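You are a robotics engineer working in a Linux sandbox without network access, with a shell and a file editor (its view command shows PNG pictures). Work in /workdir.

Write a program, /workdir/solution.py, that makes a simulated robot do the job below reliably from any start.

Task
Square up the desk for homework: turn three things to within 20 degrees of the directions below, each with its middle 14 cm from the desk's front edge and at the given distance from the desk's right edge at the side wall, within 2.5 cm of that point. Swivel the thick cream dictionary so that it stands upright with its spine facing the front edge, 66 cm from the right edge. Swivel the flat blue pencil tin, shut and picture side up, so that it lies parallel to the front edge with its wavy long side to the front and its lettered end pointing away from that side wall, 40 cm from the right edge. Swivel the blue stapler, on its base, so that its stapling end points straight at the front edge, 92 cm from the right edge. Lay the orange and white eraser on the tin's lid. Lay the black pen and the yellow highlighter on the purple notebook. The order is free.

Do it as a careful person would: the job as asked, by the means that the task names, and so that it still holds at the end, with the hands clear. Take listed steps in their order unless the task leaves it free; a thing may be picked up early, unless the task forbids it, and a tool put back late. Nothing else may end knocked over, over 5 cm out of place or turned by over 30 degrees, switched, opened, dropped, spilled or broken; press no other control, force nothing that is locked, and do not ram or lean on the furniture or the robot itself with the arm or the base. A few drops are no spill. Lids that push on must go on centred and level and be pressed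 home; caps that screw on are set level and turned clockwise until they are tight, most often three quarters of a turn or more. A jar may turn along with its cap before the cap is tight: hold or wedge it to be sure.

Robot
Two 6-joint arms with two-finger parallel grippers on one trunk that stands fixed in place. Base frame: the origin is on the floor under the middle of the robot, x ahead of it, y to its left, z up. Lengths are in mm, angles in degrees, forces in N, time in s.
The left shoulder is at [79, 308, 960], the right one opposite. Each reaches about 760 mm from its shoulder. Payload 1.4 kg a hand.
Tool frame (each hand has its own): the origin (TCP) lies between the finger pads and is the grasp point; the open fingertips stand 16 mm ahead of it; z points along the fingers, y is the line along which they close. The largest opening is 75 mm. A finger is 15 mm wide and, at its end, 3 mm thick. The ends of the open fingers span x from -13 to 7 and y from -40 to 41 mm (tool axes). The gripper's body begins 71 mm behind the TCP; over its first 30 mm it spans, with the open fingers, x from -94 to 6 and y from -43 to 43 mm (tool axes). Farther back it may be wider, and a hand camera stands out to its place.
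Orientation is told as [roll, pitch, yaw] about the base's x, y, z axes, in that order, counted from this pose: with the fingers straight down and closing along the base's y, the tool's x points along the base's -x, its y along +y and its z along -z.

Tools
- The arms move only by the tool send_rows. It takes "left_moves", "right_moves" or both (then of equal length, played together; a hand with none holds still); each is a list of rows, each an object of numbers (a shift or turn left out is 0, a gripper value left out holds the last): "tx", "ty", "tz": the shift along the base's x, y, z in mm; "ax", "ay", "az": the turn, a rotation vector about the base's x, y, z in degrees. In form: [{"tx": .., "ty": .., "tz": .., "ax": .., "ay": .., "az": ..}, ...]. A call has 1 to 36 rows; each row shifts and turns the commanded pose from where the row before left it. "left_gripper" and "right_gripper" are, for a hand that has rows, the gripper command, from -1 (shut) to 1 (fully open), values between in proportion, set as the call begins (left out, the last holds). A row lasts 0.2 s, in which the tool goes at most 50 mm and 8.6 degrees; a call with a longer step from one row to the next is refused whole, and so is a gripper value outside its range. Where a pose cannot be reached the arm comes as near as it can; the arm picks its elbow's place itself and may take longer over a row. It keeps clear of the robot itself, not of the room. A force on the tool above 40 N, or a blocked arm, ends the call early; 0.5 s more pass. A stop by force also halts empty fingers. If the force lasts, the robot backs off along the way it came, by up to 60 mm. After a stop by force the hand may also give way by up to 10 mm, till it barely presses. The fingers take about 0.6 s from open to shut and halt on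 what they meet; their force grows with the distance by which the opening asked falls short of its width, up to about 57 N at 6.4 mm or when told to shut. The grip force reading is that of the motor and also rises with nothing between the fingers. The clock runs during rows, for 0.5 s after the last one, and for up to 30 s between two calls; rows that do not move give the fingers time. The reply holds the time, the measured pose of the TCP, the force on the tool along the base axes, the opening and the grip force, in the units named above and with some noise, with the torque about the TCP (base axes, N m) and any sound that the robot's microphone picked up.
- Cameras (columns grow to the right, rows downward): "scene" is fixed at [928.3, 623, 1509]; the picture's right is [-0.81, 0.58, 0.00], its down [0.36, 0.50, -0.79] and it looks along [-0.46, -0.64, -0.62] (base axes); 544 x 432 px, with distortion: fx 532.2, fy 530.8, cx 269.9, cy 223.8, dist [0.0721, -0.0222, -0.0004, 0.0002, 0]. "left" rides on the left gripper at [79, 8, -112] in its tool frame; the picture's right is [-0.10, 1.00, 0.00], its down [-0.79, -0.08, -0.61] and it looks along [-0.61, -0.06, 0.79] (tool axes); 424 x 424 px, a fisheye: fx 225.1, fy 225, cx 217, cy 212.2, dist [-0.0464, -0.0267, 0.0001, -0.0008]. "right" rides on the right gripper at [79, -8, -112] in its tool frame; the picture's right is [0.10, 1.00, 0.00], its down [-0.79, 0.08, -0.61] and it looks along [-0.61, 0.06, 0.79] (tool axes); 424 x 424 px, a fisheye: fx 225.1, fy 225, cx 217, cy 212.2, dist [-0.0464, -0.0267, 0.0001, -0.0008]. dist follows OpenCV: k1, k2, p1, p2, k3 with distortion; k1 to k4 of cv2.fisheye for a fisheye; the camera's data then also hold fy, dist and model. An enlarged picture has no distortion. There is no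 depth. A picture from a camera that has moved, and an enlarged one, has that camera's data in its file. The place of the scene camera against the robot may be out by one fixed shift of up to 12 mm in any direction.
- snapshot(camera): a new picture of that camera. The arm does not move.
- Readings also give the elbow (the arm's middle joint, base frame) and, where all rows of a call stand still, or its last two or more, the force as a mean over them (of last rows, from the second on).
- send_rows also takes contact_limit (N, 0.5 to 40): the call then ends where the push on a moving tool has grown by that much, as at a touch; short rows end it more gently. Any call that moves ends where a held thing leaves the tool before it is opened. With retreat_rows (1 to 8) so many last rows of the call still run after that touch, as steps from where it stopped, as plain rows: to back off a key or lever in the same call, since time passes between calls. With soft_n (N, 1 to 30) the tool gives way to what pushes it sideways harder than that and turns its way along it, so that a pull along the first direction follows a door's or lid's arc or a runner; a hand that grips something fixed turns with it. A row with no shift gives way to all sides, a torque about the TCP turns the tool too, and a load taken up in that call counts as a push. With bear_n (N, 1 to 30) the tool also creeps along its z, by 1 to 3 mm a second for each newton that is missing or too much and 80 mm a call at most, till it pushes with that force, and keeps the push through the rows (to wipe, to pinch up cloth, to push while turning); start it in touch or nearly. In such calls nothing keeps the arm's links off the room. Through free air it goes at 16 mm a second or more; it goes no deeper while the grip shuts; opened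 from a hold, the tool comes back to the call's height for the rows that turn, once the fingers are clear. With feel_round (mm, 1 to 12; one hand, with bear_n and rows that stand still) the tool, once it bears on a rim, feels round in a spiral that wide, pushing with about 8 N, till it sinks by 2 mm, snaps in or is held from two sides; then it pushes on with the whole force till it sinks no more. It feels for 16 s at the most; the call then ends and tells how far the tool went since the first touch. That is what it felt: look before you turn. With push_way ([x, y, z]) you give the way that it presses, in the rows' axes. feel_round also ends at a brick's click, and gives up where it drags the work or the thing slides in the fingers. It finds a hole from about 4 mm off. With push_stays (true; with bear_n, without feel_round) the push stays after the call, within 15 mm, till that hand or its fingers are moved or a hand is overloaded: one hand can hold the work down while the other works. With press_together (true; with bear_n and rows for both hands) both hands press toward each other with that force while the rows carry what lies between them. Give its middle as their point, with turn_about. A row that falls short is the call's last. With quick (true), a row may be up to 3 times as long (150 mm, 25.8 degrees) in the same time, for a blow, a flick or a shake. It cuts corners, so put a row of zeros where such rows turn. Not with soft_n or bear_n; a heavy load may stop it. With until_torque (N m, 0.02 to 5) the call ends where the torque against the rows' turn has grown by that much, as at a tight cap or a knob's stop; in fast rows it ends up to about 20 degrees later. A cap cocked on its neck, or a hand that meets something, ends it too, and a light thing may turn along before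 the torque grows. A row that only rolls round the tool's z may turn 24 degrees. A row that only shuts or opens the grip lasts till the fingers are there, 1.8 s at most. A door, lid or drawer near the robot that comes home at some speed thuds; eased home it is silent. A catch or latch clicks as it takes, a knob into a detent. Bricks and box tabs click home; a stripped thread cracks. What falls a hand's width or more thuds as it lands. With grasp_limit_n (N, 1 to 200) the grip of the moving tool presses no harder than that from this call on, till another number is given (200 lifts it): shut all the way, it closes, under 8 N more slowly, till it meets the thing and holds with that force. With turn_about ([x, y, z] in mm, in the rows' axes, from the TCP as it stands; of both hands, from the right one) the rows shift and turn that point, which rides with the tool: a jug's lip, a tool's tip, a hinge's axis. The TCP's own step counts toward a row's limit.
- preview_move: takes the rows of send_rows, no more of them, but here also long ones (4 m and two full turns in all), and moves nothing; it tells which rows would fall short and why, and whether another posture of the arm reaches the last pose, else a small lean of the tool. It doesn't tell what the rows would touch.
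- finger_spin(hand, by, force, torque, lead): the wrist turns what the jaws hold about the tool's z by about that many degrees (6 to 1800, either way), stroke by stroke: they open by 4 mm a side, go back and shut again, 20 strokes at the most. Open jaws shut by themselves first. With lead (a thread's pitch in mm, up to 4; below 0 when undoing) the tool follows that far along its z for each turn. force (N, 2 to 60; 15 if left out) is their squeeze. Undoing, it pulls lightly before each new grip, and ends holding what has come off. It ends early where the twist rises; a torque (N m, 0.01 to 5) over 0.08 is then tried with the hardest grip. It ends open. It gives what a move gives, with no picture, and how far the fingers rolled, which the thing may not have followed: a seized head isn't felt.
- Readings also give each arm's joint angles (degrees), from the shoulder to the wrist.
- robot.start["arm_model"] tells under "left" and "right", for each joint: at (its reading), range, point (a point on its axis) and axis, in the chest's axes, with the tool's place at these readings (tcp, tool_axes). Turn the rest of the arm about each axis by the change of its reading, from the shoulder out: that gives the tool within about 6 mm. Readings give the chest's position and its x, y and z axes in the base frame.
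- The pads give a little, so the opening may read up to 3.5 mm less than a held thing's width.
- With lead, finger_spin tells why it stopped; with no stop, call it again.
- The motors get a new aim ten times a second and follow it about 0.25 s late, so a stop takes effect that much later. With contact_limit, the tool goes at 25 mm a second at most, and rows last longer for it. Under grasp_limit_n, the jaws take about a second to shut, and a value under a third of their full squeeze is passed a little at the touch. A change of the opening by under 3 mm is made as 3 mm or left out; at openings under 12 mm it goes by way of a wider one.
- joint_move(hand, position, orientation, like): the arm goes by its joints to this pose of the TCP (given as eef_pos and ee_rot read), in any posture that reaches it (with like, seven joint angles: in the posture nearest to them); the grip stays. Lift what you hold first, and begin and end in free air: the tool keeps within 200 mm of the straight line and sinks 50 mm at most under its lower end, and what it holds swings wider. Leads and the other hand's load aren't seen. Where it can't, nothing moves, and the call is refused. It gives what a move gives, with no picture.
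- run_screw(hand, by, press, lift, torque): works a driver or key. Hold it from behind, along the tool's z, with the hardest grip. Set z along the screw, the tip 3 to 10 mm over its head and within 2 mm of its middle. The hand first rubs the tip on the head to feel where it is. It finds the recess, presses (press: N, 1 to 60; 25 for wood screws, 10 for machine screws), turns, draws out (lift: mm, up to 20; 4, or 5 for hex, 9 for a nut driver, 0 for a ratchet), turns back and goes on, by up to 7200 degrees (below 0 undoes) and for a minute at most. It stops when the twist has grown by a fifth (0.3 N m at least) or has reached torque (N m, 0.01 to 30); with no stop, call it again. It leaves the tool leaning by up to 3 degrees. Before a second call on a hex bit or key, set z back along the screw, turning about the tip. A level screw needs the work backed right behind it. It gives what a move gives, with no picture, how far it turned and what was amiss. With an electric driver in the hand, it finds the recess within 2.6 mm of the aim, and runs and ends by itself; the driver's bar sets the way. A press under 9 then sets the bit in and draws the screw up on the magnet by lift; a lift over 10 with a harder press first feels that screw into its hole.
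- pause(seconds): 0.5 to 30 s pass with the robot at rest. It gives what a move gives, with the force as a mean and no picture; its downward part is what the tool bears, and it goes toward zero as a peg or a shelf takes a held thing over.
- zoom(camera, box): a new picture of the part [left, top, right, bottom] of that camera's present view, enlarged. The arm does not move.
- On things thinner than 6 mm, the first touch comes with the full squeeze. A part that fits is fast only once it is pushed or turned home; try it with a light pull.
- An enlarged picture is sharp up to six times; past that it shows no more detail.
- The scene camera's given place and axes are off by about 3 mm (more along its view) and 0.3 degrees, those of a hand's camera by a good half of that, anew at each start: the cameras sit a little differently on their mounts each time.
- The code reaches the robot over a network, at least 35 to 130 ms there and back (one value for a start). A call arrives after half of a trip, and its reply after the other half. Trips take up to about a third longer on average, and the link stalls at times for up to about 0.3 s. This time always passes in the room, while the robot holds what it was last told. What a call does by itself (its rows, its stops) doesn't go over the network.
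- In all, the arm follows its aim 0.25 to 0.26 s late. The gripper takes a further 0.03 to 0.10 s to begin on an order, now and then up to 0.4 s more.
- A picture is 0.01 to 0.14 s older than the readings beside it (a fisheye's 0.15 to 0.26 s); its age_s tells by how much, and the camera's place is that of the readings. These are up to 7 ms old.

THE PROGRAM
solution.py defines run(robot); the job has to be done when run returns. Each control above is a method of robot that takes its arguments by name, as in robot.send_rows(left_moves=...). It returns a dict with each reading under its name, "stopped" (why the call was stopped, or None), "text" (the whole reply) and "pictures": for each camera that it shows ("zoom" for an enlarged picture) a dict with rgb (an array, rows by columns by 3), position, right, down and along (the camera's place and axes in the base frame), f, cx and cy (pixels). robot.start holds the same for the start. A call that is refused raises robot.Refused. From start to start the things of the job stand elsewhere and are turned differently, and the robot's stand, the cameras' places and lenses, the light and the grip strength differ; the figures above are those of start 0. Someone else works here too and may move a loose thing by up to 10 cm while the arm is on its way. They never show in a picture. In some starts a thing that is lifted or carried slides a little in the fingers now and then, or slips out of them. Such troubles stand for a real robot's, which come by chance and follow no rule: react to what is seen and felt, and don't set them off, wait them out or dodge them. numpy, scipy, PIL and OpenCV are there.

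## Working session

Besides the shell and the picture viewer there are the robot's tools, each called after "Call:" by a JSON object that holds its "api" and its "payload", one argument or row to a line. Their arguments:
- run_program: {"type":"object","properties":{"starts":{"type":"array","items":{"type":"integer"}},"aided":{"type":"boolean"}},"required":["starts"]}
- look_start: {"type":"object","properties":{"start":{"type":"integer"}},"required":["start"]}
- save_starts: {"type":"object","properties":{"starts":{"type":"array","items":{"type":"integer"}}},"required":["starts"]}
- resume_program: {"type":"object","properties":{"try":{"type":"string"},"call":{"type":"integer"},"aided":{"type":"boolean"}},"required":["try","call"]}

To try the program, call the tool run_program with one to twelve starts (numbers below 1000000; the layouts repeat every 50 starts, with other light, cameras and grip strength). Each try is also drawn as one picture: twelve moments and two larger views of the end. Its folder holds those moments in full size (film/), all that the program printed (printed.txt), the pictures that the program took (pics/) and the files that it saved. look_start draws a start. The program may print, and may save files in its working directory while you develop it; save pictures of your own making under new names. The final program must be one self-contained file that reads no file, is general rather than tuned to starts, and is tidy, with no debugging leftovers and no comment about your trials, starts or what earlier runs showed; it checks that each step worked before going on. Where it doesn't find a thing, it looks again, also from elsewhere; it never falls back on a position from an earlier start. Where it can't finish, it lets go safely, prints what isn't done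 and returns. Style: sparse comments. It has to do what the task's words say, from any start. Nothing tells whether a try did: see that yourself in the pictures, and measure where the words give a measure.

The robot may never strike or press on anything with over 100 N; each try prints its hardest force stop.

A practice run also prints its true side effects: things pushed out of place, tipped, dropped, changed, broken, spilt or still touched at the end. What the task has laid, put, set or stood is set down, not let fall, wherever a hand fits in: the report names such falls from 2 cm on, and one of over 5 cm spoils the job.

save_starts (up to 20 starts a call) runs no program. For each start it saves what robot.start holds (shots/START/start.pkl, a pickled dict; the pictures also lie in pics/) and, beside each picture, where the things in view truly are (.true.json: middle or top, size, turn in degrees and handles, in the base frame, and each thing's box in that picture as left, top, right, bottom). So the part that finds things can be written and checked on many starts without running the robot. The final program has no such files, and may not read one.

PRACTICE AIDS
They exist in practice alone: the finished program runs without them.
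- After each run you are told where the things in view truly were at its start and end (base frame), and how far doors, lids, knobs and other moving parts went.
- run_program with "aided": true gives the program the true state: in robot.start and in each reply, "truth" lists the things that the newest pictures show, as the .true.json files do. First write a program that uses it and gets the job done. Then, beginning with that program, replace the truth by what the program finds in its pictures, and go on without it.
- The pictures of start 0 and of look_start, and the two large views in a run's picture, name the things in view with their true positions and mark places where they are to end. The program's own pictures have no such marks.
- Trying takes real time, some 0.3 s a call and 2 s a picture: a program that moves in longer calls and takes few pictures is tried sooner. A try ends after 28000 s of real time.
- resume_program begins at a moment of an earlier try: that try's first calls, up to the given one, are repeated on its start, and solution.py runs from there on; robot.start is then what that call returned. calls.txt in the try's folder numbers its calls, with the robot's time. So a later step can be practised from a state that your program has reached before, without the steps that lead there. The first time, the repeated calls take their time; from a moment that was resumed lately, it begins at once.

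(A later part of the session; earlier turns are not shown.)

View /workdir/v/m.png

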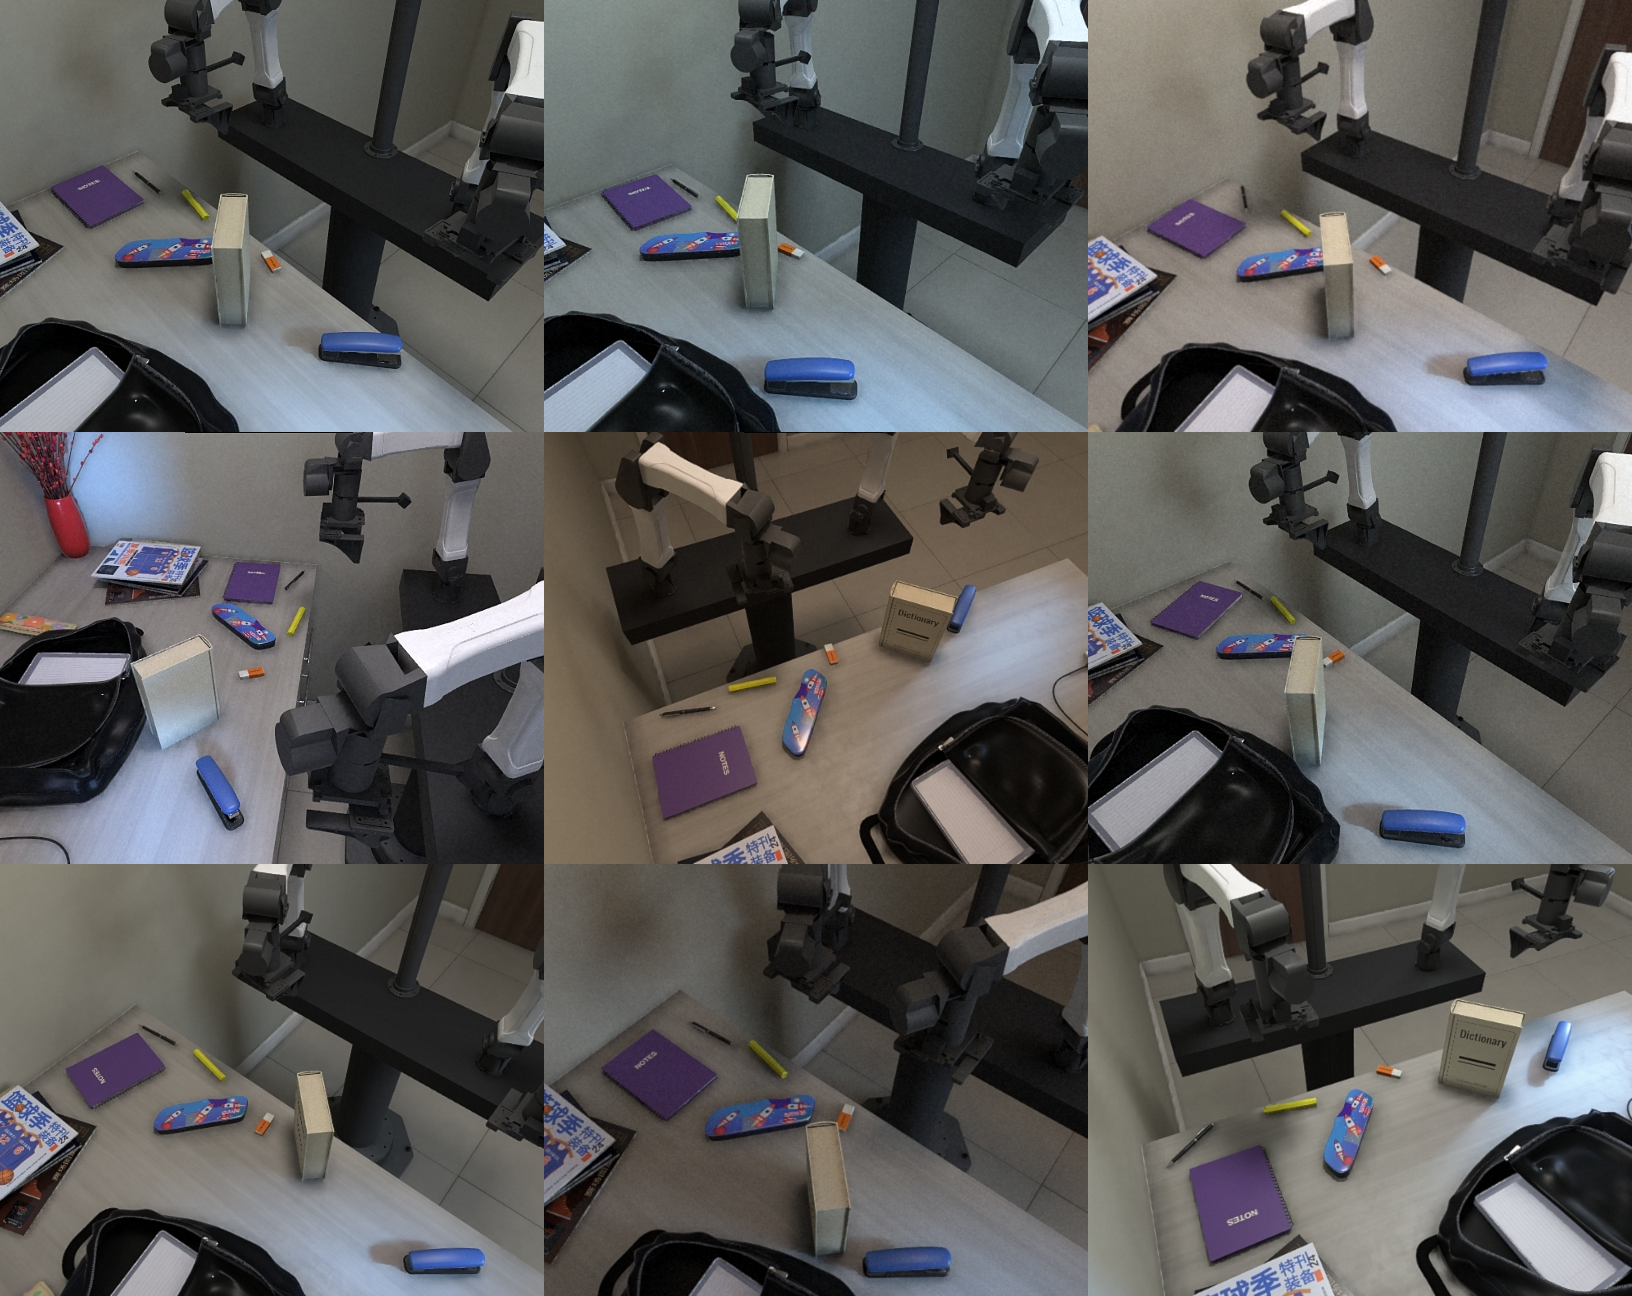

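View /workdir/v/m2.png

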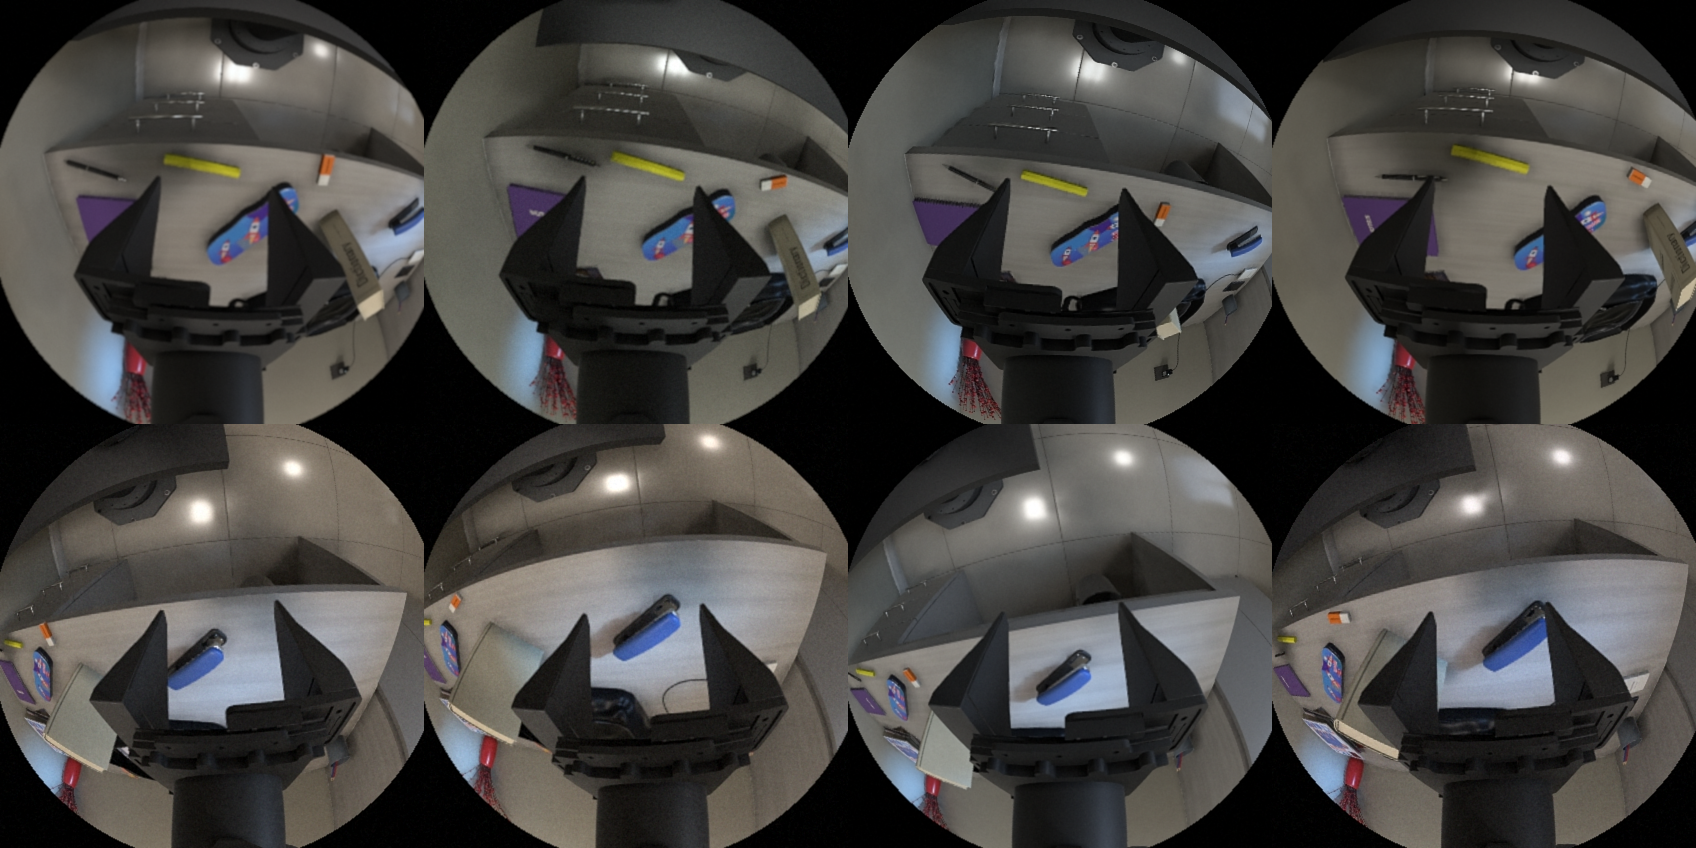

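```bash
cd /workdir; cat > solution.py <<'E'
import pickle, numpy as np
def run(robot):
    log=[]
    def rec(tag,r):
        log.append((tag,r)); print('##',tag); print(r['text'][:900]); print({c:{k:(v.shape if k=='rgb' else v) for k,v in p.items()} for c,p in r.get('pictures',{}).items()})
        return r
    T={t['name']:t for t in robot.start['truth']} if isinstance(robot.start['truth'],list) else robot.start['truth']
    print(type(robot.start['truth']), str(robot.start['truth'])[:1500])
    print([m for m in dir(robot) if not m.startswith('_')])
    import json
    for b in ([200,200,340,330],[300,140,420,260],[420,140,510,220],[30,230,200,400],[100,200,230,290]):
        rec('zoom',robot.zoom(camera='scene',box=b))
    rec('zoomR',robot.zoom(camera='right',box=[120,120,320,320]))
    rec('snap',robot.snapshot(camera='right'))
    r=rec('mv',robot.send_rows(right_moves=[{'tx':20}]*5))
    r=rec('mv',robot.send_rows(right_moves=[{'tx':0}]*3))
    r=rec('mv',robot.send_rows(right_moves=[{'tz':-20}]*5,right_gripper=0))
    r=rec('pv',robot.preview_move(right_moves=[{'tx':400}]))
    r=rec('pause',robot.pause(seconds=1))
    pickle.dump(log,open('log.pkl','wb'))
E
```

```text
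(no output)
```

Call:
{"api": "run_program", "payload": {
  "starts": [1],
  "aided": true
}}

```text
start 1: the program ran to its end; ended at 6 s after 12 calls; force stops 0; side effects: none; picture: runs/002_start1/film.png
truly, at the start (base frame, mm): book middle [484.0, 85.0, 887.0], turned -45.0 degrees; desk front strip top [455.0, 90.0, 780.0], turned -90.0 degrees; stapler middle [468.0, 382.0, 796.0], turned -50.0 degrees; highlighter middle [355.0, -269.0, 788.0], turned -100.0 degrees; notebook middle [534.0, -486.0, 786.0], turned 84.0 degrees; blue pencil tin middle [479.0, -182.0, 791.0], turned -40.0 degrees; eraser middle [343.0, -32.0, 786.0], turned -66.0 degrees; pen middle [350.0, -422.0, 785.0], turned -103.0 degrees; highlighter cap middle [346.0, -316.0, 788.0], turned -101.0 degrees; stapler arm middle [469.0, 381.0, 821.0], turned to -0.0 degrees (shut 0.0, open 9.0); pencil tin lid middle [480.0, -180.0, 804.0], turned to -0.0 degrees (shut 0.0, open 130.0); lead's small plug middle [652.0, 555.0, 788.0], turned 0.0 degrees
truly, at the end (base frame, mm): book middle [484.0, 85.0, 887.0], turned -45.0 degrees; desk front strip top [455.0, 90.0, 780.0], turned -90.0 degrees; stapler middle [468.0, 382.0, 796.0], turned -50.0 degrees; highlighter middle [355.0, -269.0, 788.0], turned -100.0 degrees; notebook middle [534.0, -486.0, 786.0], turned 84.0 degrees; blue pencil tin middle [479.0, -182.0, 791.0], turned -40.0 degrees; eraser middle [343.0, -32.0, 786.0], turned -66.0 degrees; pen middle [350.0, -422.0, 785.0], turned -103.0 degrees; highlighter cap middle [346.0, -316.0, 788.0], turned -101.0 degrees; pencil tin lid middle [480.0, -180.0, 804.0], turned to -0.0 degrees (shut 0.0, open 130.0); stapler arm middle [469.0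, 381.0, 821.0], turned to -0.0 degrees (shut 0.0, open 9.0); top drawer unit drawer middle [544.0, -364.0, 603.0], slid to 0.0 (shut 0.0, open 445.0); lead's small plug middle [652.0, 555.0, 788.0], turned 0.0 degrees
truly, parts that move: stapler arm turns from 0 (shut) to 9 (open) degrees: -0 at the start, -0 to -0 on the way, -0 at the end; pencil tin lid turns from 0 (shut) to 130 (open) degrees: -0 at the start, -0 to -0 on the way, -0 at the end; top drawer unit drawer slides from 0 (shut) to 445 (open) mm: 0 at the start, 0 to 0 on the way, 0 at the end
 1.0, 0.0], [0.0, 0.0, 1.0]]
{}
## mv
t: 3.2
left_eef_pos: [304.2, 387.9, 997.3]
left_ee_rot: [0.6, 0.2, 0.3]
left_force: [0.1, 0.1, 0.2]
left_mean force: [0.08, 0.08, 0.01]
left_torque: [0.05, -0.01, 0.0]
left_gripper_width: 75.1
left_finger_force: 0.0
left_joint angles: [-16.7, 6.5, 0.0, 93.9, 79.7, 90.7, -16.3]
left_elbow: [108.0, 314.0, 1222.0]
right_eef_pos: [361.4, -290.9, 996.9]
right_ee_rot: [0.2, 0.0, -0.1]
right_force: [-4.6, 0.8, -1.7]
right_mean force: [-4.21, 0.71, -1.98]
right_torque: [0.01, -0.06, -0.01]
right_gripper_width: 75.1
right_finger_force: 0.0
right_joint angles: [1.4, 16.3, 0.0, 82.0, 81.6, 89.8, 1.6]
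right_elbow: [153.9, -297.9, 1212.9]
right joints allow a turn about the tool's z of: [120.0, -120.0]
chest position: [-0.1, -0.0, 960.0]
chest axes: [[1.0, 0.0, 0.0], [0.0, 1.0, 0.0], [0.0, 0.0, 1.0]]
{}
## mv
t: 4.7
left_eef_pos: [304.2, 387.9, 997.3]
left_ee_rot: [0.6, 0.2, 0.3]
left_force: [0.8, 0.0, 0.2]
left_torque: [-0.01, -0.01, 0.01]
left_gripper_width: 75.1
left_finger_force: 0.2
left_joint angles: [-16.7, 6.5, 0.0, 93.9, 79.7, 90.7, -16.3]
left_elbow: [108.0, 314.0, 1222.0]
right_eef_pos: [365.3, -292.0, 902.9]
right_ee_rot: [0.3, -0.2, -0.2]
right_force: [0.3, 0.1, 2.0]
right_torque: [-0.03, 0.1, -0.01]
right_gripper_width: 38.1
right_finger_force: 0.0
right_joint angles: [1.2, 18.8, 0.0, 100.2, 60.8, 89.7, 1.4]
right_elbow: [165.1, -297.9, 1209.9]
right joints allow a turn about the tool's z of: [120.0, -120.0]
chest position: [-0.1, -0.0, 960.0]
chest axes: [[1.0, 0.0, 0.0], [0.0, 1.0, 0.0], [0.0, 0.0, 1.0]]
{}
## pv
right hand would fall short: row 1 (row 1: joint 4 at its end (1 is at the shoulder); short by 248.0 mm and 0.0 degrees; no clear posture reaches the last pose from here)
{}
## pause
t: 6.3
left_eef_pos: [304.2, 387.9, 997.3]
left_ee_rot: [0.6, 0.2, 0.3]
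left_force: [0.5, -0.5, 0.1]
left_mean force: [0.18, -0.01, 0.23]
left_torque: [0.0, 0.01, 0.0]
left_gripper_width: 75.1
left_finger_force: 0.1
left_joint angles: [-16.7, 6.5, 0.0, 93.9, 79.7, 90.7, -16.3]
left_elbow: [108.0, 314.0, 1222.0]
right_eef_pos: [365.2, -292.1, 902.9]
right_ee_rot: [0.3, -0.2, -0.2]
right_force: [-0.7, -0.7, 0.0]
right_mean force: [0.02, 0.09, 1.65]
right_torque: [-0.01, 0.06, -0.01]
right_gripper_width: 38.1
right_finger_force: 0.0
right_joint angles: [1.2, 18.8, 0.0, 100.2, 60.8, 89.7, 1.3]
right_elbow: [165.1, -297.9, 1209.9]
chest position: [-0.1, -0.0, 960.0]
chest axes: [[1.0, 0.0, 0.0], [0.0, 1.0, 0.0], [0.0, 0.0, 1.0]]
{}
```

```bash
cd /workdir; ls runs/002_start1 runs/002_start1/pics; cat runs/002_start1/calls.txt; head -c 6500 runs/002_start1/printed.txt | cut -c1-1700; python3 -c "
import pickle,cv2,numpy as np
L=pickle.load(open('runs/002_start1/log.pkl','rb'))
ims=[]
for t,r in L[:6]:
    im=r['pictures']['zoom']['rgb'][:,:,::-1]; print(im.shape)
    c=np.zeros((560,560,3),np.uint8); h,w=im.shape[:2]; s=min(1,560/max(h,w)); im=cv2.resize(im,None,fx=s,fy=s); c[:im.shape[0],:im.shape[1]]=im; ims.append(c)
cv2.imwrite('v/m.png',np.vstack([np.hstack(ims[:3]),np.hstack(ims[3:])]))
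"
```

```text
runs/002_start1:
calls.txt
film
film.png
log.pkl
pics
printed.txt
solution.py

runs/002_start1/pics:
000_left.json
000_left.png
000_right.json
000_right.png
000_scene.json
000_scene.png
001_zoom.json
001_zoom.png
002_zoom.json
002_zoom.png
003_zoom.json
003_zoom.png
004_zoom.json
004_zoom.png
005_zoom.json
005_zoom.png
006_zoom.json
006_zoom.png
007_right.json
007_right.png
1 0.0 s zoom
2 0.1 s zoom
3 0.2 s zoom
4 0.2 s zoom
5 0.3 s zoom
6 0.4 s zoom
7 0.4 s snapshot
8 2.0 s send_rows
9 3.2 s send_rows
10 4.7 s send_rows
11 4.8 s preview_move
12 6.3 s pause
<class 'list'> [{'name': 'book', 'centre': [484.0, 85.0, 887.0], 'size': [52.0, 150.0, 215.0], 'yaw': -45.0, 'tilt': 0, 'foot_top_z': [780.0, 995.0]}, {'name': 'desk front strip', 'top': [455.0, 90.0, 780.0], 'size': [1240.0, 250.0], 'yaw': -90.0}, {'name': 'stapler', 'centre': [468.0, 382.0, 796.0], 'size': [150.0, 38.0, 32.0], 'yaw': -50.0, 'tilt': 0, 'foot_top_z': [780.0, 812.0]}, {'name': 'highlighter', 'centre': [355.0, -269.0, 788.0], 'size': [17.0, 17.0, 109.0], 'yaw': -100.0, 'tilt': 90, 'foot_top_z': [780.0, 797.0]}, {'name': 'notebook', 'centre': [534.0, -486.0, 786.0], 'size': [155.0, 210.0, 13.0], 'yaw': 84.0, 'tilt': 0, 'foot_top_z': [780.0, 793.0]}, {'name': 'blue pencil tin', 'centre': [479.0, -182.0, 791.0], 'size': [230.0, 68.0, 22.0], 'yaw': -40.0, 'tilt': 0, 'foot_top_z': [780.0, 802.0]}, {'name': 'eraser', 'centre': [343.0, -32.0, 786.0], 'size': [62.0, 22.0, 12.0], 'yaw': -66.0, 'tilt': 0, 'foot_top_z': [780.0, 792.0]}, {'name': 'pen', 'centre': [350.0, -422.0, 785.0], 'size': [142.0, 12.0, 10.0], 'yaw': -103.0, 'tilt': 0, 'foot_top_z': [780.0, 790.0]}, {'name': 'highlighter cap', 'centre': [346.0, -316.0, 788.0], 'size': [17.0, 17.0, 38.0], 'yaw': -101.0, 'tilt': 90, 'foot_top_z':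 [780.0, 797.0]}, {'name': 'stapler arm', 'centre': [469.0, 381.0, 821.0], 'handles': [[442.0, 413.0, 836.0]], 'moves': 'turns', 'axis': [-0.77, -0.64, 0.0], 'pivot': [506.0, 337.0, 804.0], 'now': -0.0, 'shut_open': [0.0, 9.0]}, {'name': 'pencil tin lid', 'centre': [480.0, -180.0, 804.0], 'han
['Refused', 'start']
## zoom
3.35 times; it has an f, cx and cy of its own
{'zoom': {'position': array([1003.8, -338.1, 1745. ]), 'right': array([0.3803, 0.9249, 0.    ]), 'down': array([ 0.7594, -0.3122, -0.5709]), 'along': array([-0.528 ,  0.2171, -0.821 ]), 'f': 1526.3, 'cx': 271.7, 'cy': 79.8, 'age_s': 0.046, 'rgb': (435, 544, 3)}}
## zoom
3.63 times; it has an f, cx and cy of its own
{'zoom': {'position': array([1003.8, -338.1, 1745. ]), 'right': array([0.3803, 0.9249, 0.    ]), 'down': array([ 0.7594, -0.3122, -0.5709]), 'along': array([-0.528 ,  0.2171, -0.821 ]), 'f': 1652.1, 'cx': -52.3, 'cy': 303.6, 'age_s': 0.049, 'rgb': (435, 544, 3)}}
## zoom
5.47 times; it has an f, cx and cy of its own
{'zoom': {'position': array([1003.8, -338.1, 1745. ]), 'right': array([0.3803, 0.9249, 0.    ]), 'down': array([ 0.7594, -0.3122, -0.5709]), 'along': array([-0.528 ,  0.2171, -0.821 ]), 'f': 2494.2, 'cx': -780.1, 'cy': 455.3, 'age_s': 0.042, 'rgb': (435, 544, 3)}}
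## zoom
2.58 times; it has an f, cx and cy of its own
{'zoom': {'position': array([1003.8, -338.1, 1745. ]), 'right': array([0.3803, 0.9249, 0.    ]), 'down': array([ 0.7594, -0.3122, -0.5709]), 'along': array([-0.528 ,  0.2171, -0.821 ]), 'f': 1176.4, 'cx': 665.4, 'cy': -15.9, 'age_s': 0.035, 'rgb': (435, 544, 3)}}
## zoom
4.23 times; it has an f, cx and cy of its own
{'zoom': {'position': array([1003.8, -338.1, 1745. ]), 'right': array([0.3803, 0.9249, 0.    ]), 'down': array([ 0.7594, -0.3122, -0.5709]), 'along': array([-0.528 ,  0.2171, -0.821 ]), 'f': 1928.6, 'cx': 712.3, 'cy': 127.7, 'age_s': 0.038, 'rgb': (435, 544, 3)}}
## zoomR
1.74 times; it has an f, cx and cy of its own
{'zoom': {'position': array([ 184.1, -300.9, 1110.1]), 'right': array([-0.0975,  0.9952,  0.0055]), 'down': array([0.7901, 0.074 , 0.6086]), 'along': array([ 0.6052,  0.0637, -0.7935]), 'f': 392.4, 'cx': 204.1, 'cy': 192.0, 'age_s': 0.196, 'rgb': (424, 424, 3)}}
## snap
taken
{'right': {'position': array([ 184.1, -300.9, 1110.1]), 'right': array([-0.0975,  0.9952,  0.0055]), 'down': array([0.7901, 0.074 , 0.6086]), 'along': array([ 0.6052,  0.0637, -0.7935]), 'f': 225.1, 'cx': 217.0, 'cy': 212.2, 'fy': 225.0, 'dist': array([-0.0464, -0.0267,  0.0001, -0.0008]), 'model': 'fisheye', 'age_s': 0.222, 'rgb': (424, 424, 3)}}
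## mv
t: 2.0
left_eef_pos: [304.2, 387.9, 997.3]
left_ee_rot: [0.6, 0.2, 0.3]
left_force: [0.4, 0.3, 0.8]
left_torque: [-0.02, -0.05, 0.04]
left_gripper_width: 75.1
left_finger_force: 0.0
left_joint angles: [-16.7, 6.5, 0.0, 93.9, 79.7, 90.7, -16.3]
left_elbow: [108.0, 314.0, 1222.0]
right_eef_pos: [361.3, -290.9, 996.8]
right_ee_rot: [0.2, 0.0, -0.1]
right_force: [-5.9, -0.1, -3.1]
right_torque: [0.01, -0.05, -0.04]
right_gripper_width: 75.1
right_finger_force: 0.1
right_joint angles: [1.4, 16.3, 0.0, 82.0, 81.6, 89.8, 1.6]
right_elbow: [153.9, -297.9, 1212.9]
right joints allow a turn about the tool's z of: [120.0, -120.0]
chest position: [-0.1, -0.0, 960.0]
chest axes: [[1.0, 0.0, 0.0], [0.0, 1.0, 0.0], [0.0, 0.0, 1.0]]
{}
## mv
t: 3.2
left_eef_pos: [304.2, 387.9, 997.3]
left_ee_rot: [0.6, 0.2, 0.3]
left_force: [0.1, 0.1, 0.2]
left_mean force: [0.08, 0.08, 0.01]
left_torque: [0.05, -0.01, 0.0]
left_gripper_width: 75.1
left_finger_force: 0.0
left_joint angles: [-16.7, 6.5, 0.0, 93.9, 79.7, 90.7, -16.3]
left_elbow: [108.0, 314.0, 1222.0]
right_eef_pos: [361.4, -290.9, 996.9]
right_ee_rot: [0.2, 0.0, -0.1]
right_force: [-4.6, 0.8, -1.7]
right_mean force: [-4.21, 0.71, -1.98]
right_torque: [0.01, -0.06, -0.01]
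right_gripper_width: 75.1
right_finger_force: 0.0
right_joint angles: [1.4, 16.3, 0.0, 82.0, 81.6, 89.8, 1.6]
right_elbow: [153.9, -297.9, 1212.9]
right joints allow a turn about the tool's z of: [120.0, -120.0]
chest position: [-0.1, -0.0, 960.0]
chest axes: [[1.0, 0.0, 0.0], [0.0, 1.0, 0.0], [0.0, 0.0, 1.0]]
{}
## mv
t: 4.7
left_eef_pos: [304.2, 387.9, 997.3]
left_ee_rot: [0.6, 0.2, 0.3]
left_force: [0.8, 0.0, 0.2]
left_torque: [-0.01, -0.01, 0.01]
left_gripper_width: 75.1
left_finger_force: 0.2
left_joint angles: [-16.7, 6.5, 0.0, 93.9, 79.7, 90.7, -16.3]
left_elbow: [108.0, 314.0, 1222.0]
right_eef_pos: [365.3, -292.0, 902.9]
right_ee_rot: [0.3, -0.2, -0.2]
right_force: [0.3, 0.1, 2.0]
right_torque: [-0.03, 0.1, -0.01]
right_gripper_width: 38.1
right_finger_force: 0.0
right_joint angles: [1.2, 18.8, 0.0, 100.2, 60.8, 89.7, 1.4]
right_elbow: [165.1, -297.9, 1209.9]
right joints allow a turn about the tool's z of: [120.0, -120.0]
chest position: [-0.1, -0.0, 960.0]
chest axes: [[1.0, 0.0, 0.0], [0.0, 1.0, 0.0], [0.0, 0.0, 1.0]]
{}
## pv
right hand would fall short: row 1 (row 1: joint 4 at its end (1 is at the shoulder); short by 248.0 mm and 0.0 degrees; no clear posture reaches the last pose from here)
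{}
## pause
t: 6.3
left_eef_pos: [304.2, 387.9, 997.3]
left_ee_rot: [0.6, 0.2, 0.3]
left_force: [0.5, -0.5, 0.1]
left_mean force: [0.18, -0.01, 0.23]
left_torque: [0.0, 0.01, 0.0]
left_gripper_width: 75.1
left_finger_force: 0.1
left_joi
(435, 544, 3)
(435, 544, 3)
(435, 544, 3)
(435, 544, 3)
(435, 544, 3)
(424, 424, 3)
```

View /workdir/v/m.png

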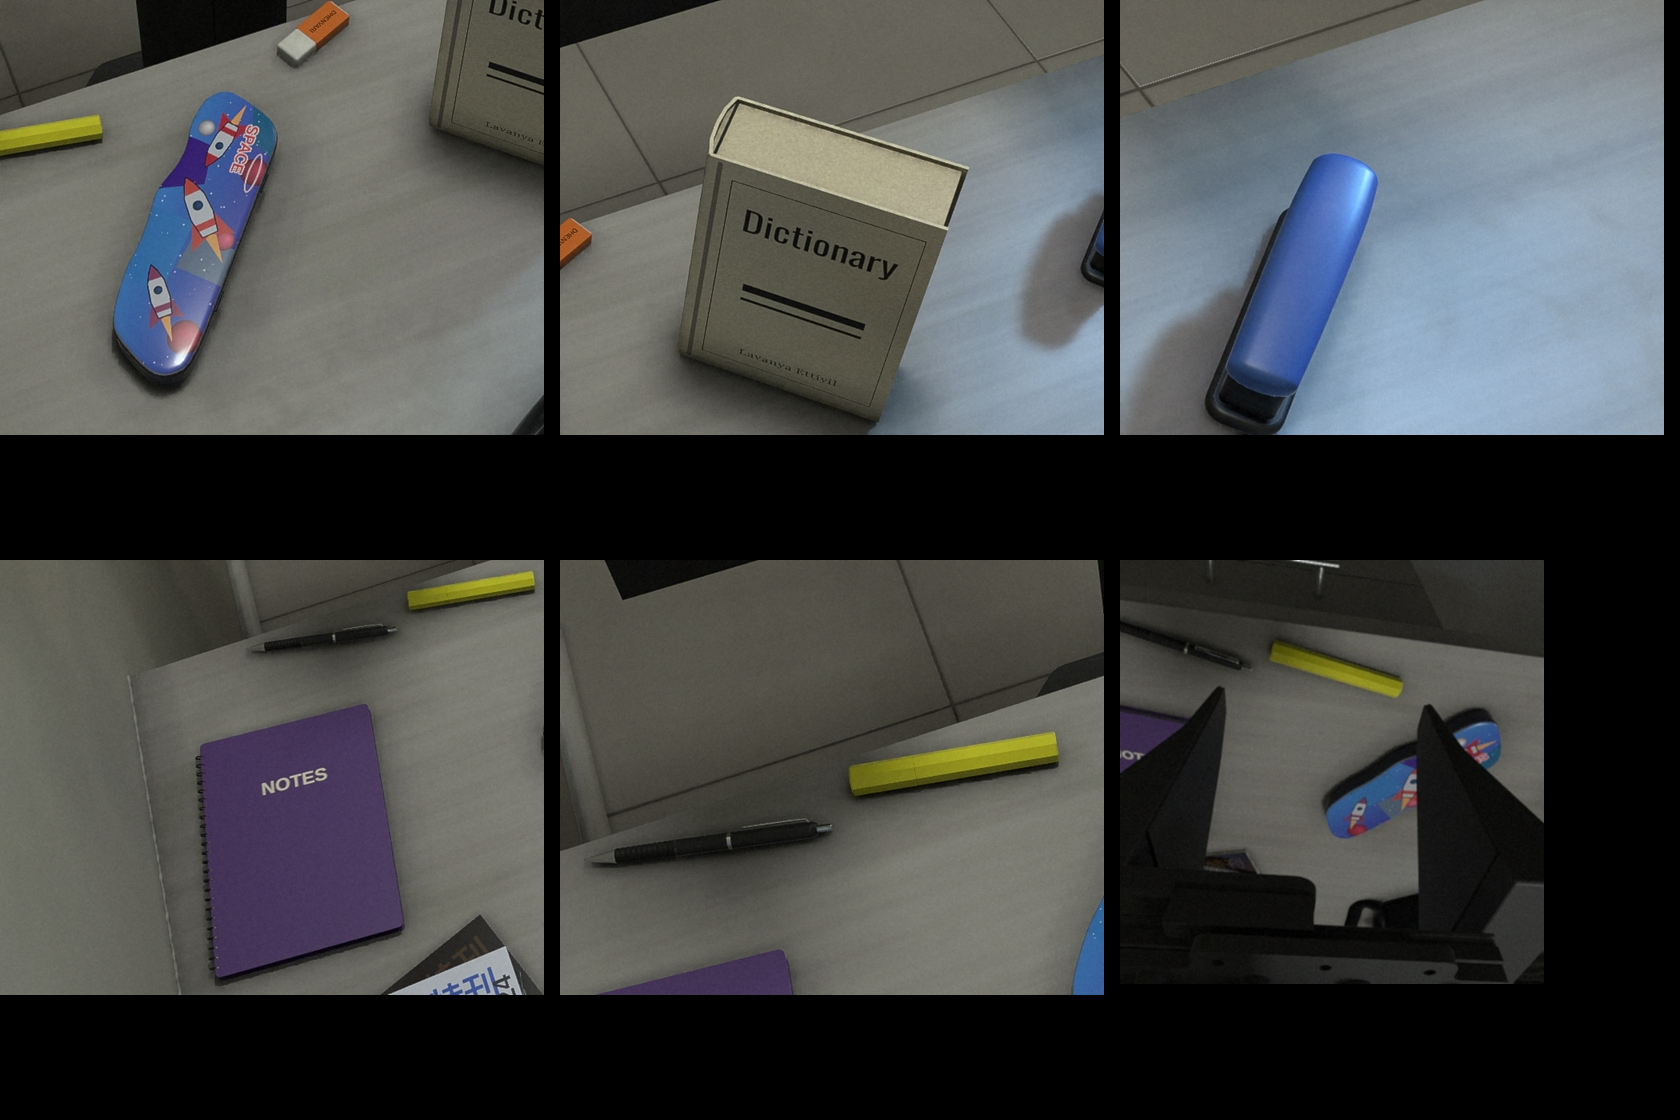

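```bash
cd /workdir; mkdir -p dev; cat > dev/kin0.py <<'E'
import numpy as np
from scipy.spatial.transform import Rotation as Rot
DOWN=np.diag([-1.,1.,-1.])
def rotv(v): return Rot.from_rotvec(v,degrees=True).as_matrix()
def vecof(R): return Rot.from_matrix(R).as_rotvec(degrees=True)
def rpy(a): return Rot.from_euler('xyz',a,degrees=True).as_matrix()@DOWN
SIDE={'right':1.,'left':-1.}
def fk(hand,q):
    q=np.radians(q); M=np.array([1,SIDE[hand],1])
    er=np.array([np.cos(q[0]),np.sin(q[0]),0]); ez=np.array([0,0,1.]); et=np.cross(ez,er)
    d=lambda a: np.sin(a)*er+np.cos(a)*ez
    S=np.array([60,-300,960.])+20*er; E=S+264*d(q[1]); K=E+252.3*d(q[1]+q[2]-np.radians(13.77))
    d5=d(q[1]+q[2]+q[3]); W=K+74*d5; a=np.cross(et,d5)
    z=np.sin(q[4])*d5+np.cos(q[4])*et
    x=np.cos(q[5])*a+np.sin(q[5])*np.cross(z,a)
    p=W+166.3*z+44.3*x
    x,z=x*M,z*M
    return p*M,np.stack([x,np.cross(z,x),z],1)
def ik(hand,p,R):
    M=np.array([1,SIDE[hand],1]); x,z=R[:,0]*M,R[:,2]*M
    W=p*M-166.3*z-44.3*x-[60,-300,960.]
    q1=np.arctan2(W[1],W[0]); er=np.array([np.cos(q1),np.sin(q1),0]); ez=np.array([0,0,1.]); et=np.cross(ez,er)
    q5=np.arccos(np.clip(z@et,-1,1)); pit=np.arctan2(z@er,z[2])%(2*np.pi)
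    d5=np.sin(pit)*er+np.cos(pit)*ez; a=np.cross(et,d5)
    q6=np.arctan2(x@np.cross(z,a),x@a)
    r,h=W@er-20-74*np.sin(pit),W[2]-74*np.cos(pit)
    c=(r*r+h*h-264**2-252.3**2)/(2*264*252.3)
    if abs(c)>1: return None
    b=np.arccos(c); q2=np.arctan2(r,h)-np.arctan2(252.3*np.sin(b),264+252.3*np.cos(b)); q3=b+np.radians(13.77)
    return np.degrees([q1,q2,q3,pit-q2-q3,q5,q6])
def Q(r,h): return np.delete(np.array(r[h+'_joint angles'],float),2)
def pose(r,h): return np.array(r[h+'_eef_pos'],float),rpy(r[h+'_ee_rot'])
E
cat > dev/collect.py <<'E'
import pickle
def run(robot):
    log=[('start',None,None,robot.start)]
    T={t['name']:t for t in robot.start['truth']}
    rng=np.random.default_rng(int(robot.start['pictures']['scene']['f']*10))
    cmd={h:pose(robot.start,h) for h in SIDE}
    def go(h,p,R,g=None,tail=0):
        p0,R0=cmd[h]; d=p-p0; v=vecof(R@R0.T)
        n=int(max(1,np.ceil(np.linalg.norm(d)/35),np.ceil(np.linalg.norm(v)/7)))
        rows=[dict(zip(['tx','ty','tz','ax','ay','az'],map(float,np.r_[d,v]/n)))]*n+[{'tx':0}]*tail
        kw={h+'_moves':rows}
        if g is not None: kw[h+'_gripper']=g
        r=robot.send_rows(**kw); cmd[h]=(p,R); log.append(('move',h,cmd[h],r))
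        if r['stopped']: print('stopped',r['stopped'])
        return r
    def snap(h): log.append(('snap',h,cmd[h],robot.snapshot(camera=h)))
    sc=robot.start['pictures']['scene']
    def zoom(P,half):
        d=np.array(P)-sc['position']; z=d@sc['along']; u=sc['cx']+sc['f']*(d@sc['right'])/z; v=sc['cy']+sc['f']*(d@sc['down'])/z; s=half*sc['f']/z
        try: log.append(('zoom',None,None,robot.zoom(camera='scene',box=[float(u-s),float(v-s*.8),float(u+s),float(v+s*.8)])))
        except robot.Refused as e: print('refused',e,u,v,s)
    for n,hf in (('blue pencil tin',150),('book',190),('stapler',120),('notebook',200),('eraser',110),('pen',150)): zoom(T[n]['centre'],hf)
    fx=T['desk front strip']['top'][0]-135
    for h in ('right','left'):
        home=cmd[h]; k=0
        while k<12:
            if h=='right': p=np.array([rng.uniform(fx,fx+230),rng.uniform(-380,-170),rng.uniform(860,930)]); yaw=rng.uniform(-100,70)
            else: p=np.array([rng.uniform(fx,fx+230),rng.uniform(T['book']['centre'][1]+210,480),rng.uniform(890,950)]); yaw=rng.uniform(-70,30)
            lean=rng.uniform(0,45); R=rpy([0,-lean,yaw])
            if h=='right' and (p-166*R[:,2]-44*R[:,0])[1]<-420: continue
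            if h=='right' and (p-112*R[:,2]+79*R[:,0])[1]<-440: continue
            q=ik(h,p,R)
            if q is None or q[2]<35 or abs(q[3])>83 or abs(q[5])>110: continue
            go(h,p,R,tail=1); snap(h); k+=1
            if k%4==0:
                for dd in ([2,0,0],[2,0,0],[2,0,0],[0,2,0],[0,2,0],[0,0,-3],[0,0,-3],[0,0,3],[0,0,3],[0,0,3]): go(h,cmd[h][0]+dd,R)
            if k%6==0: zoom(cmd[h][0]-120*R[:,2],190)
        go(h,*home)
    pickle.dump(log,open('log.pkl','wb'))
E
cat dev/kin0.py dev/collect.py > solution.py; cd dev; python3 -c "
from kin0 import *
import pickle
for s in (0,5,16):
  st=pickle.load(open(f'../shots/{s}/start.pkl','rb'))
  for h in SIDE:
    p,R=pose(st,h); q=Q(st,h); p2,R2=fk(h,q); print((p2-p).round(1),vecof(R2@R.T).round(2),(ik(h,p,R)-q).round(2))
"
```

```text
[-0.  -0.   0.6] [ 0.01 -0.07  0.  ] [ 0.    0.07  0.07 -0.07 -0.01  0.  ]
[-0.1  0.2 -0.1] [ 0.02  0.02 -0.  ] [ 0.03 -0.01 -0.01  0.01 -0.03  0.03]
[-0.1  0.3  0.1] [ 0.05 -0.09  0.  ] [-0.05  0.08 -0.06  0.08 -0.   -0.05]
[-0.4 -0.1 -0.1] [-0.02  0.04  0.  ] [ 0.02  0.05 -0.07 -0.02  0.    0.01]
[0.  0.3 0.1] [-0.08 -0.07 -0.  ] [-0.1  -0.01  0.05 -0.01 -0.1  -0.1 ]
[-0.4 -0.  -0.1] [-0.05  0.03 -0.  ] [-0.01  0.08 -0.13  0.05  0.05 -0.01]
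```

Call:
{"api": "run_program", "payload": {
  "starts": [2,1],
  "aided": true
}}

```text
start 2: the program ran to its end; ended at 114 s after 120 calls; force stops 0; side effects: none; picture: runs/003_start2/film.png
truly, at the start (base frame, mm): book middle [527.0, 185.0, 887.0], turned -45.0 degrees; desk front strip top [505.0, 140.0, 780.0], turned -90.0 degrees; stapler middle [592.0, 357.0, 796.0], turned -50.0 degrees; highlighter middle [405.0, -219.0, 788.0], turned -100.0 degrees; notebook middle [570.0, -396.0, 786.0], turned 165.0 degrees; blue pencil tin middle [529.0, -132.0, 791.0], turned -40.0 degrees; eraser middle [400.0, 53.0, 786.0], turned 67.0 degrees; pen middle [412.0, -412.0, 785.0], turned -60.0 degrees; highlighter cap middle [396.0, -267.0, 788.0], turned -101.0 degrees; pencil tin lid middle [530.0, -130.0, 804.0], turned to -0.0 degrees (shut 0.0, open 130.0); stapler arm middle [593.0, 356.0, 821.0], turned to -0.0 degrees (shut 0.0, open 9.0)
truly, at the end (base frame, mm): book middle [527.0, 185.0, 887.0], turned -45.0 degrees; desk front strip top [505.0, 140.0, 780.0], turned -90.0 degrees; stapler middle [592.0, 357.0, 796.0], turned -50.0 degrees; highlighter middle [405.0, -219.0, 788.0], turned -100.0 degrees; notebook middle [570.0, -396.0, 786.0], turned 165.0 degrees; blue pencil tin middle [529.0, -132.0, 791.0], turned -40.0 degrees; eraser middle [400.0, 53.0, 786.0], turned 67.0 degrees; pen middle [412.0, -412.0, 785.0], turned -60.0 degrees; highlighter cap middle [396.0, -267.0, 788.0], turned -101.0 degrees; pencil tin lid middle [530.0, -130.0, 804.0], turned to -0.0 degrees (shut 0.0, open 130.0); stapler arm middle [593.0, 356.0, 821.0], turned to -0.0 degrees (shut 0.0, open 9.0)
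truly, parts that move: pencil tin lid turns from 0 (shut) to 130 (open) degrees: -0 at the start, -0 to -0 on the way, -0 at the end; stapler arm turns from 0 (shut) to 9 (open) degrees: -0 at the start, -0 to -0 on the way, -0 at the end; top drawer unit drawer slides from 0 (shut) to 445 (open) mm: 0 at the start, 0 to 0 on the way, 0 at the end; dark brown magazine cover turns from 0 (shut) to 180 (open) degrees: -0 at the start, -0 to -0 on the way, -0 at the end; white basketball magazine cover turns from 0 (shut) to 180 (open) degrees: -0 at the start, -0 to -0 on the way, -0 at the end; backpack zip pull turns from 0 (shut) to 175 (open) degrees: 25 at the start, 25 to 25 on the way, 25 at the end; navy magazine cover turns from 0 (shut) to 180 (open) degrees: -0 at the start, -0 to -0 on the way, -0 at the end; document case lid turns from 0 (shut) to 175 (open) degrees: -0 at the start, -0 to -0 on the way, -0 at the end
refused 440.9714189975712 is not a number from 0 to 432 397.7720196220865 393.1048329277497 59.83323258727689
refused 651.745822776477 is not a number from 0 to 544 542.8404196405393 290.735194049143 108.9054031359377
refused 653.6223951641837 is not a number from 0 to 544 532.3320375402936 372.4690051904542 121.29035762389002

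start 1: the program ran to its end; ended at 109 s after 120 calls; force stops 0; side effects: none; picture: runs/003_start1/film.png
truly, at the start (base frame, mm): book middle [484.0, 85.0, 887.0], turned -45.0 degrees; desk front strip top [455.0, 90.0, 780.0], turned -90.0 degrees; stapler middle [468.0, 382.0, 796.0], turned -50.0 degrees; highlighter middle [355.0, -269.0, 788.0], turned -100.0 degrees; notebook middle [534.0, -486.0, 786.0], turned 84.0 degrees; blue pencil tin middle [479.0, -182.0, 791.0], turned -40.0 degrees; eraser middle [343.0, -32.0, 786.0], turned -66.0 degrees; pen middle [350.0, -422.0, 785.0], turned -103.0 degrees; highlighter cap middle [346.0, -316.0, 788.0], turned -101.0 degrees; stapler arm middle [469.0, 381.0, 821.0], turned to -0.0 degrees (shut 0.0, open 9.0); pencil tin lid middle [480.0, -180.0, 804.0], turned to -0.0 degrees (shut 0.0, open 130.0); lead's small plug middle [652.0, 555.0, 788.0], turned 0.0 degrees
truly, at the end (base frame, mm): book middle [484.0, 85.0, 887.0], turned -45.0 degrees; stapler middle [468.0, 382.0, 796.0], turned -50.0 degrees; highlighter middle [355.0, -269.0, 788.0], turned -100.0 degrees; notebook middle [534.0, -486.0, 786.0], turned 84.0 degrees; blue pencil tin middle [479.0, -182.0, 791.0], turned -40.0 degrees; eraser middle [343.0, -32.0, 786.0], turned -66.0 degrees; pen middle [350.0, -422.0, 785.0], turned -103.0 degrees; highlighter cap middle [346.0, -316.0, 788.0], turned -101.0 degrees; stapler arm middle [469.0, 381.0, 821.0], turned to -0.0 degrees (shut 0.0, open 9.0); pencil tin lid middle [480.0, -180.0, 804.0], turned to -0.0 degrees (shut 0.0, open 130.0); lead's small plug middle [652.0, 555.0, 788.0], turned 0.0 degrees
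truly, parts that move: stapler arm turns from 0 (shut) to 9 (open) degrees: -0 at the start, -0 to -0 on the way, -0 at the end; pencil tin lid turns from 0 (shut) to 130 (open) degrees: -0 at the start, -0 to -0 on the way, -0 at the end; top drawer unit drawer slides from 0 (shut) to 445 (open) mm: 0 at the start, 0 to 0 on the way, 0 at the end; backpack zip pull turns from 0 (shut) to 175 (open) degrees: 25 at the start, 25 to 25 on the way, 25 at the end; dark brown magazine cover turns from 0 (shut) to 180 (open) degrees: -0 at the start, -0 to -0 on the way, -0 at the end; white basketball magazine cover turns from 0 (shut) to 180 (open) degrees: -0 at the start, -0 to -0 on the way, -0 at the end; document case lid turns from 0 (shut) to 175 (open) degrees: -0 at the start, -0 to -0 on the way, -0 at the end
```

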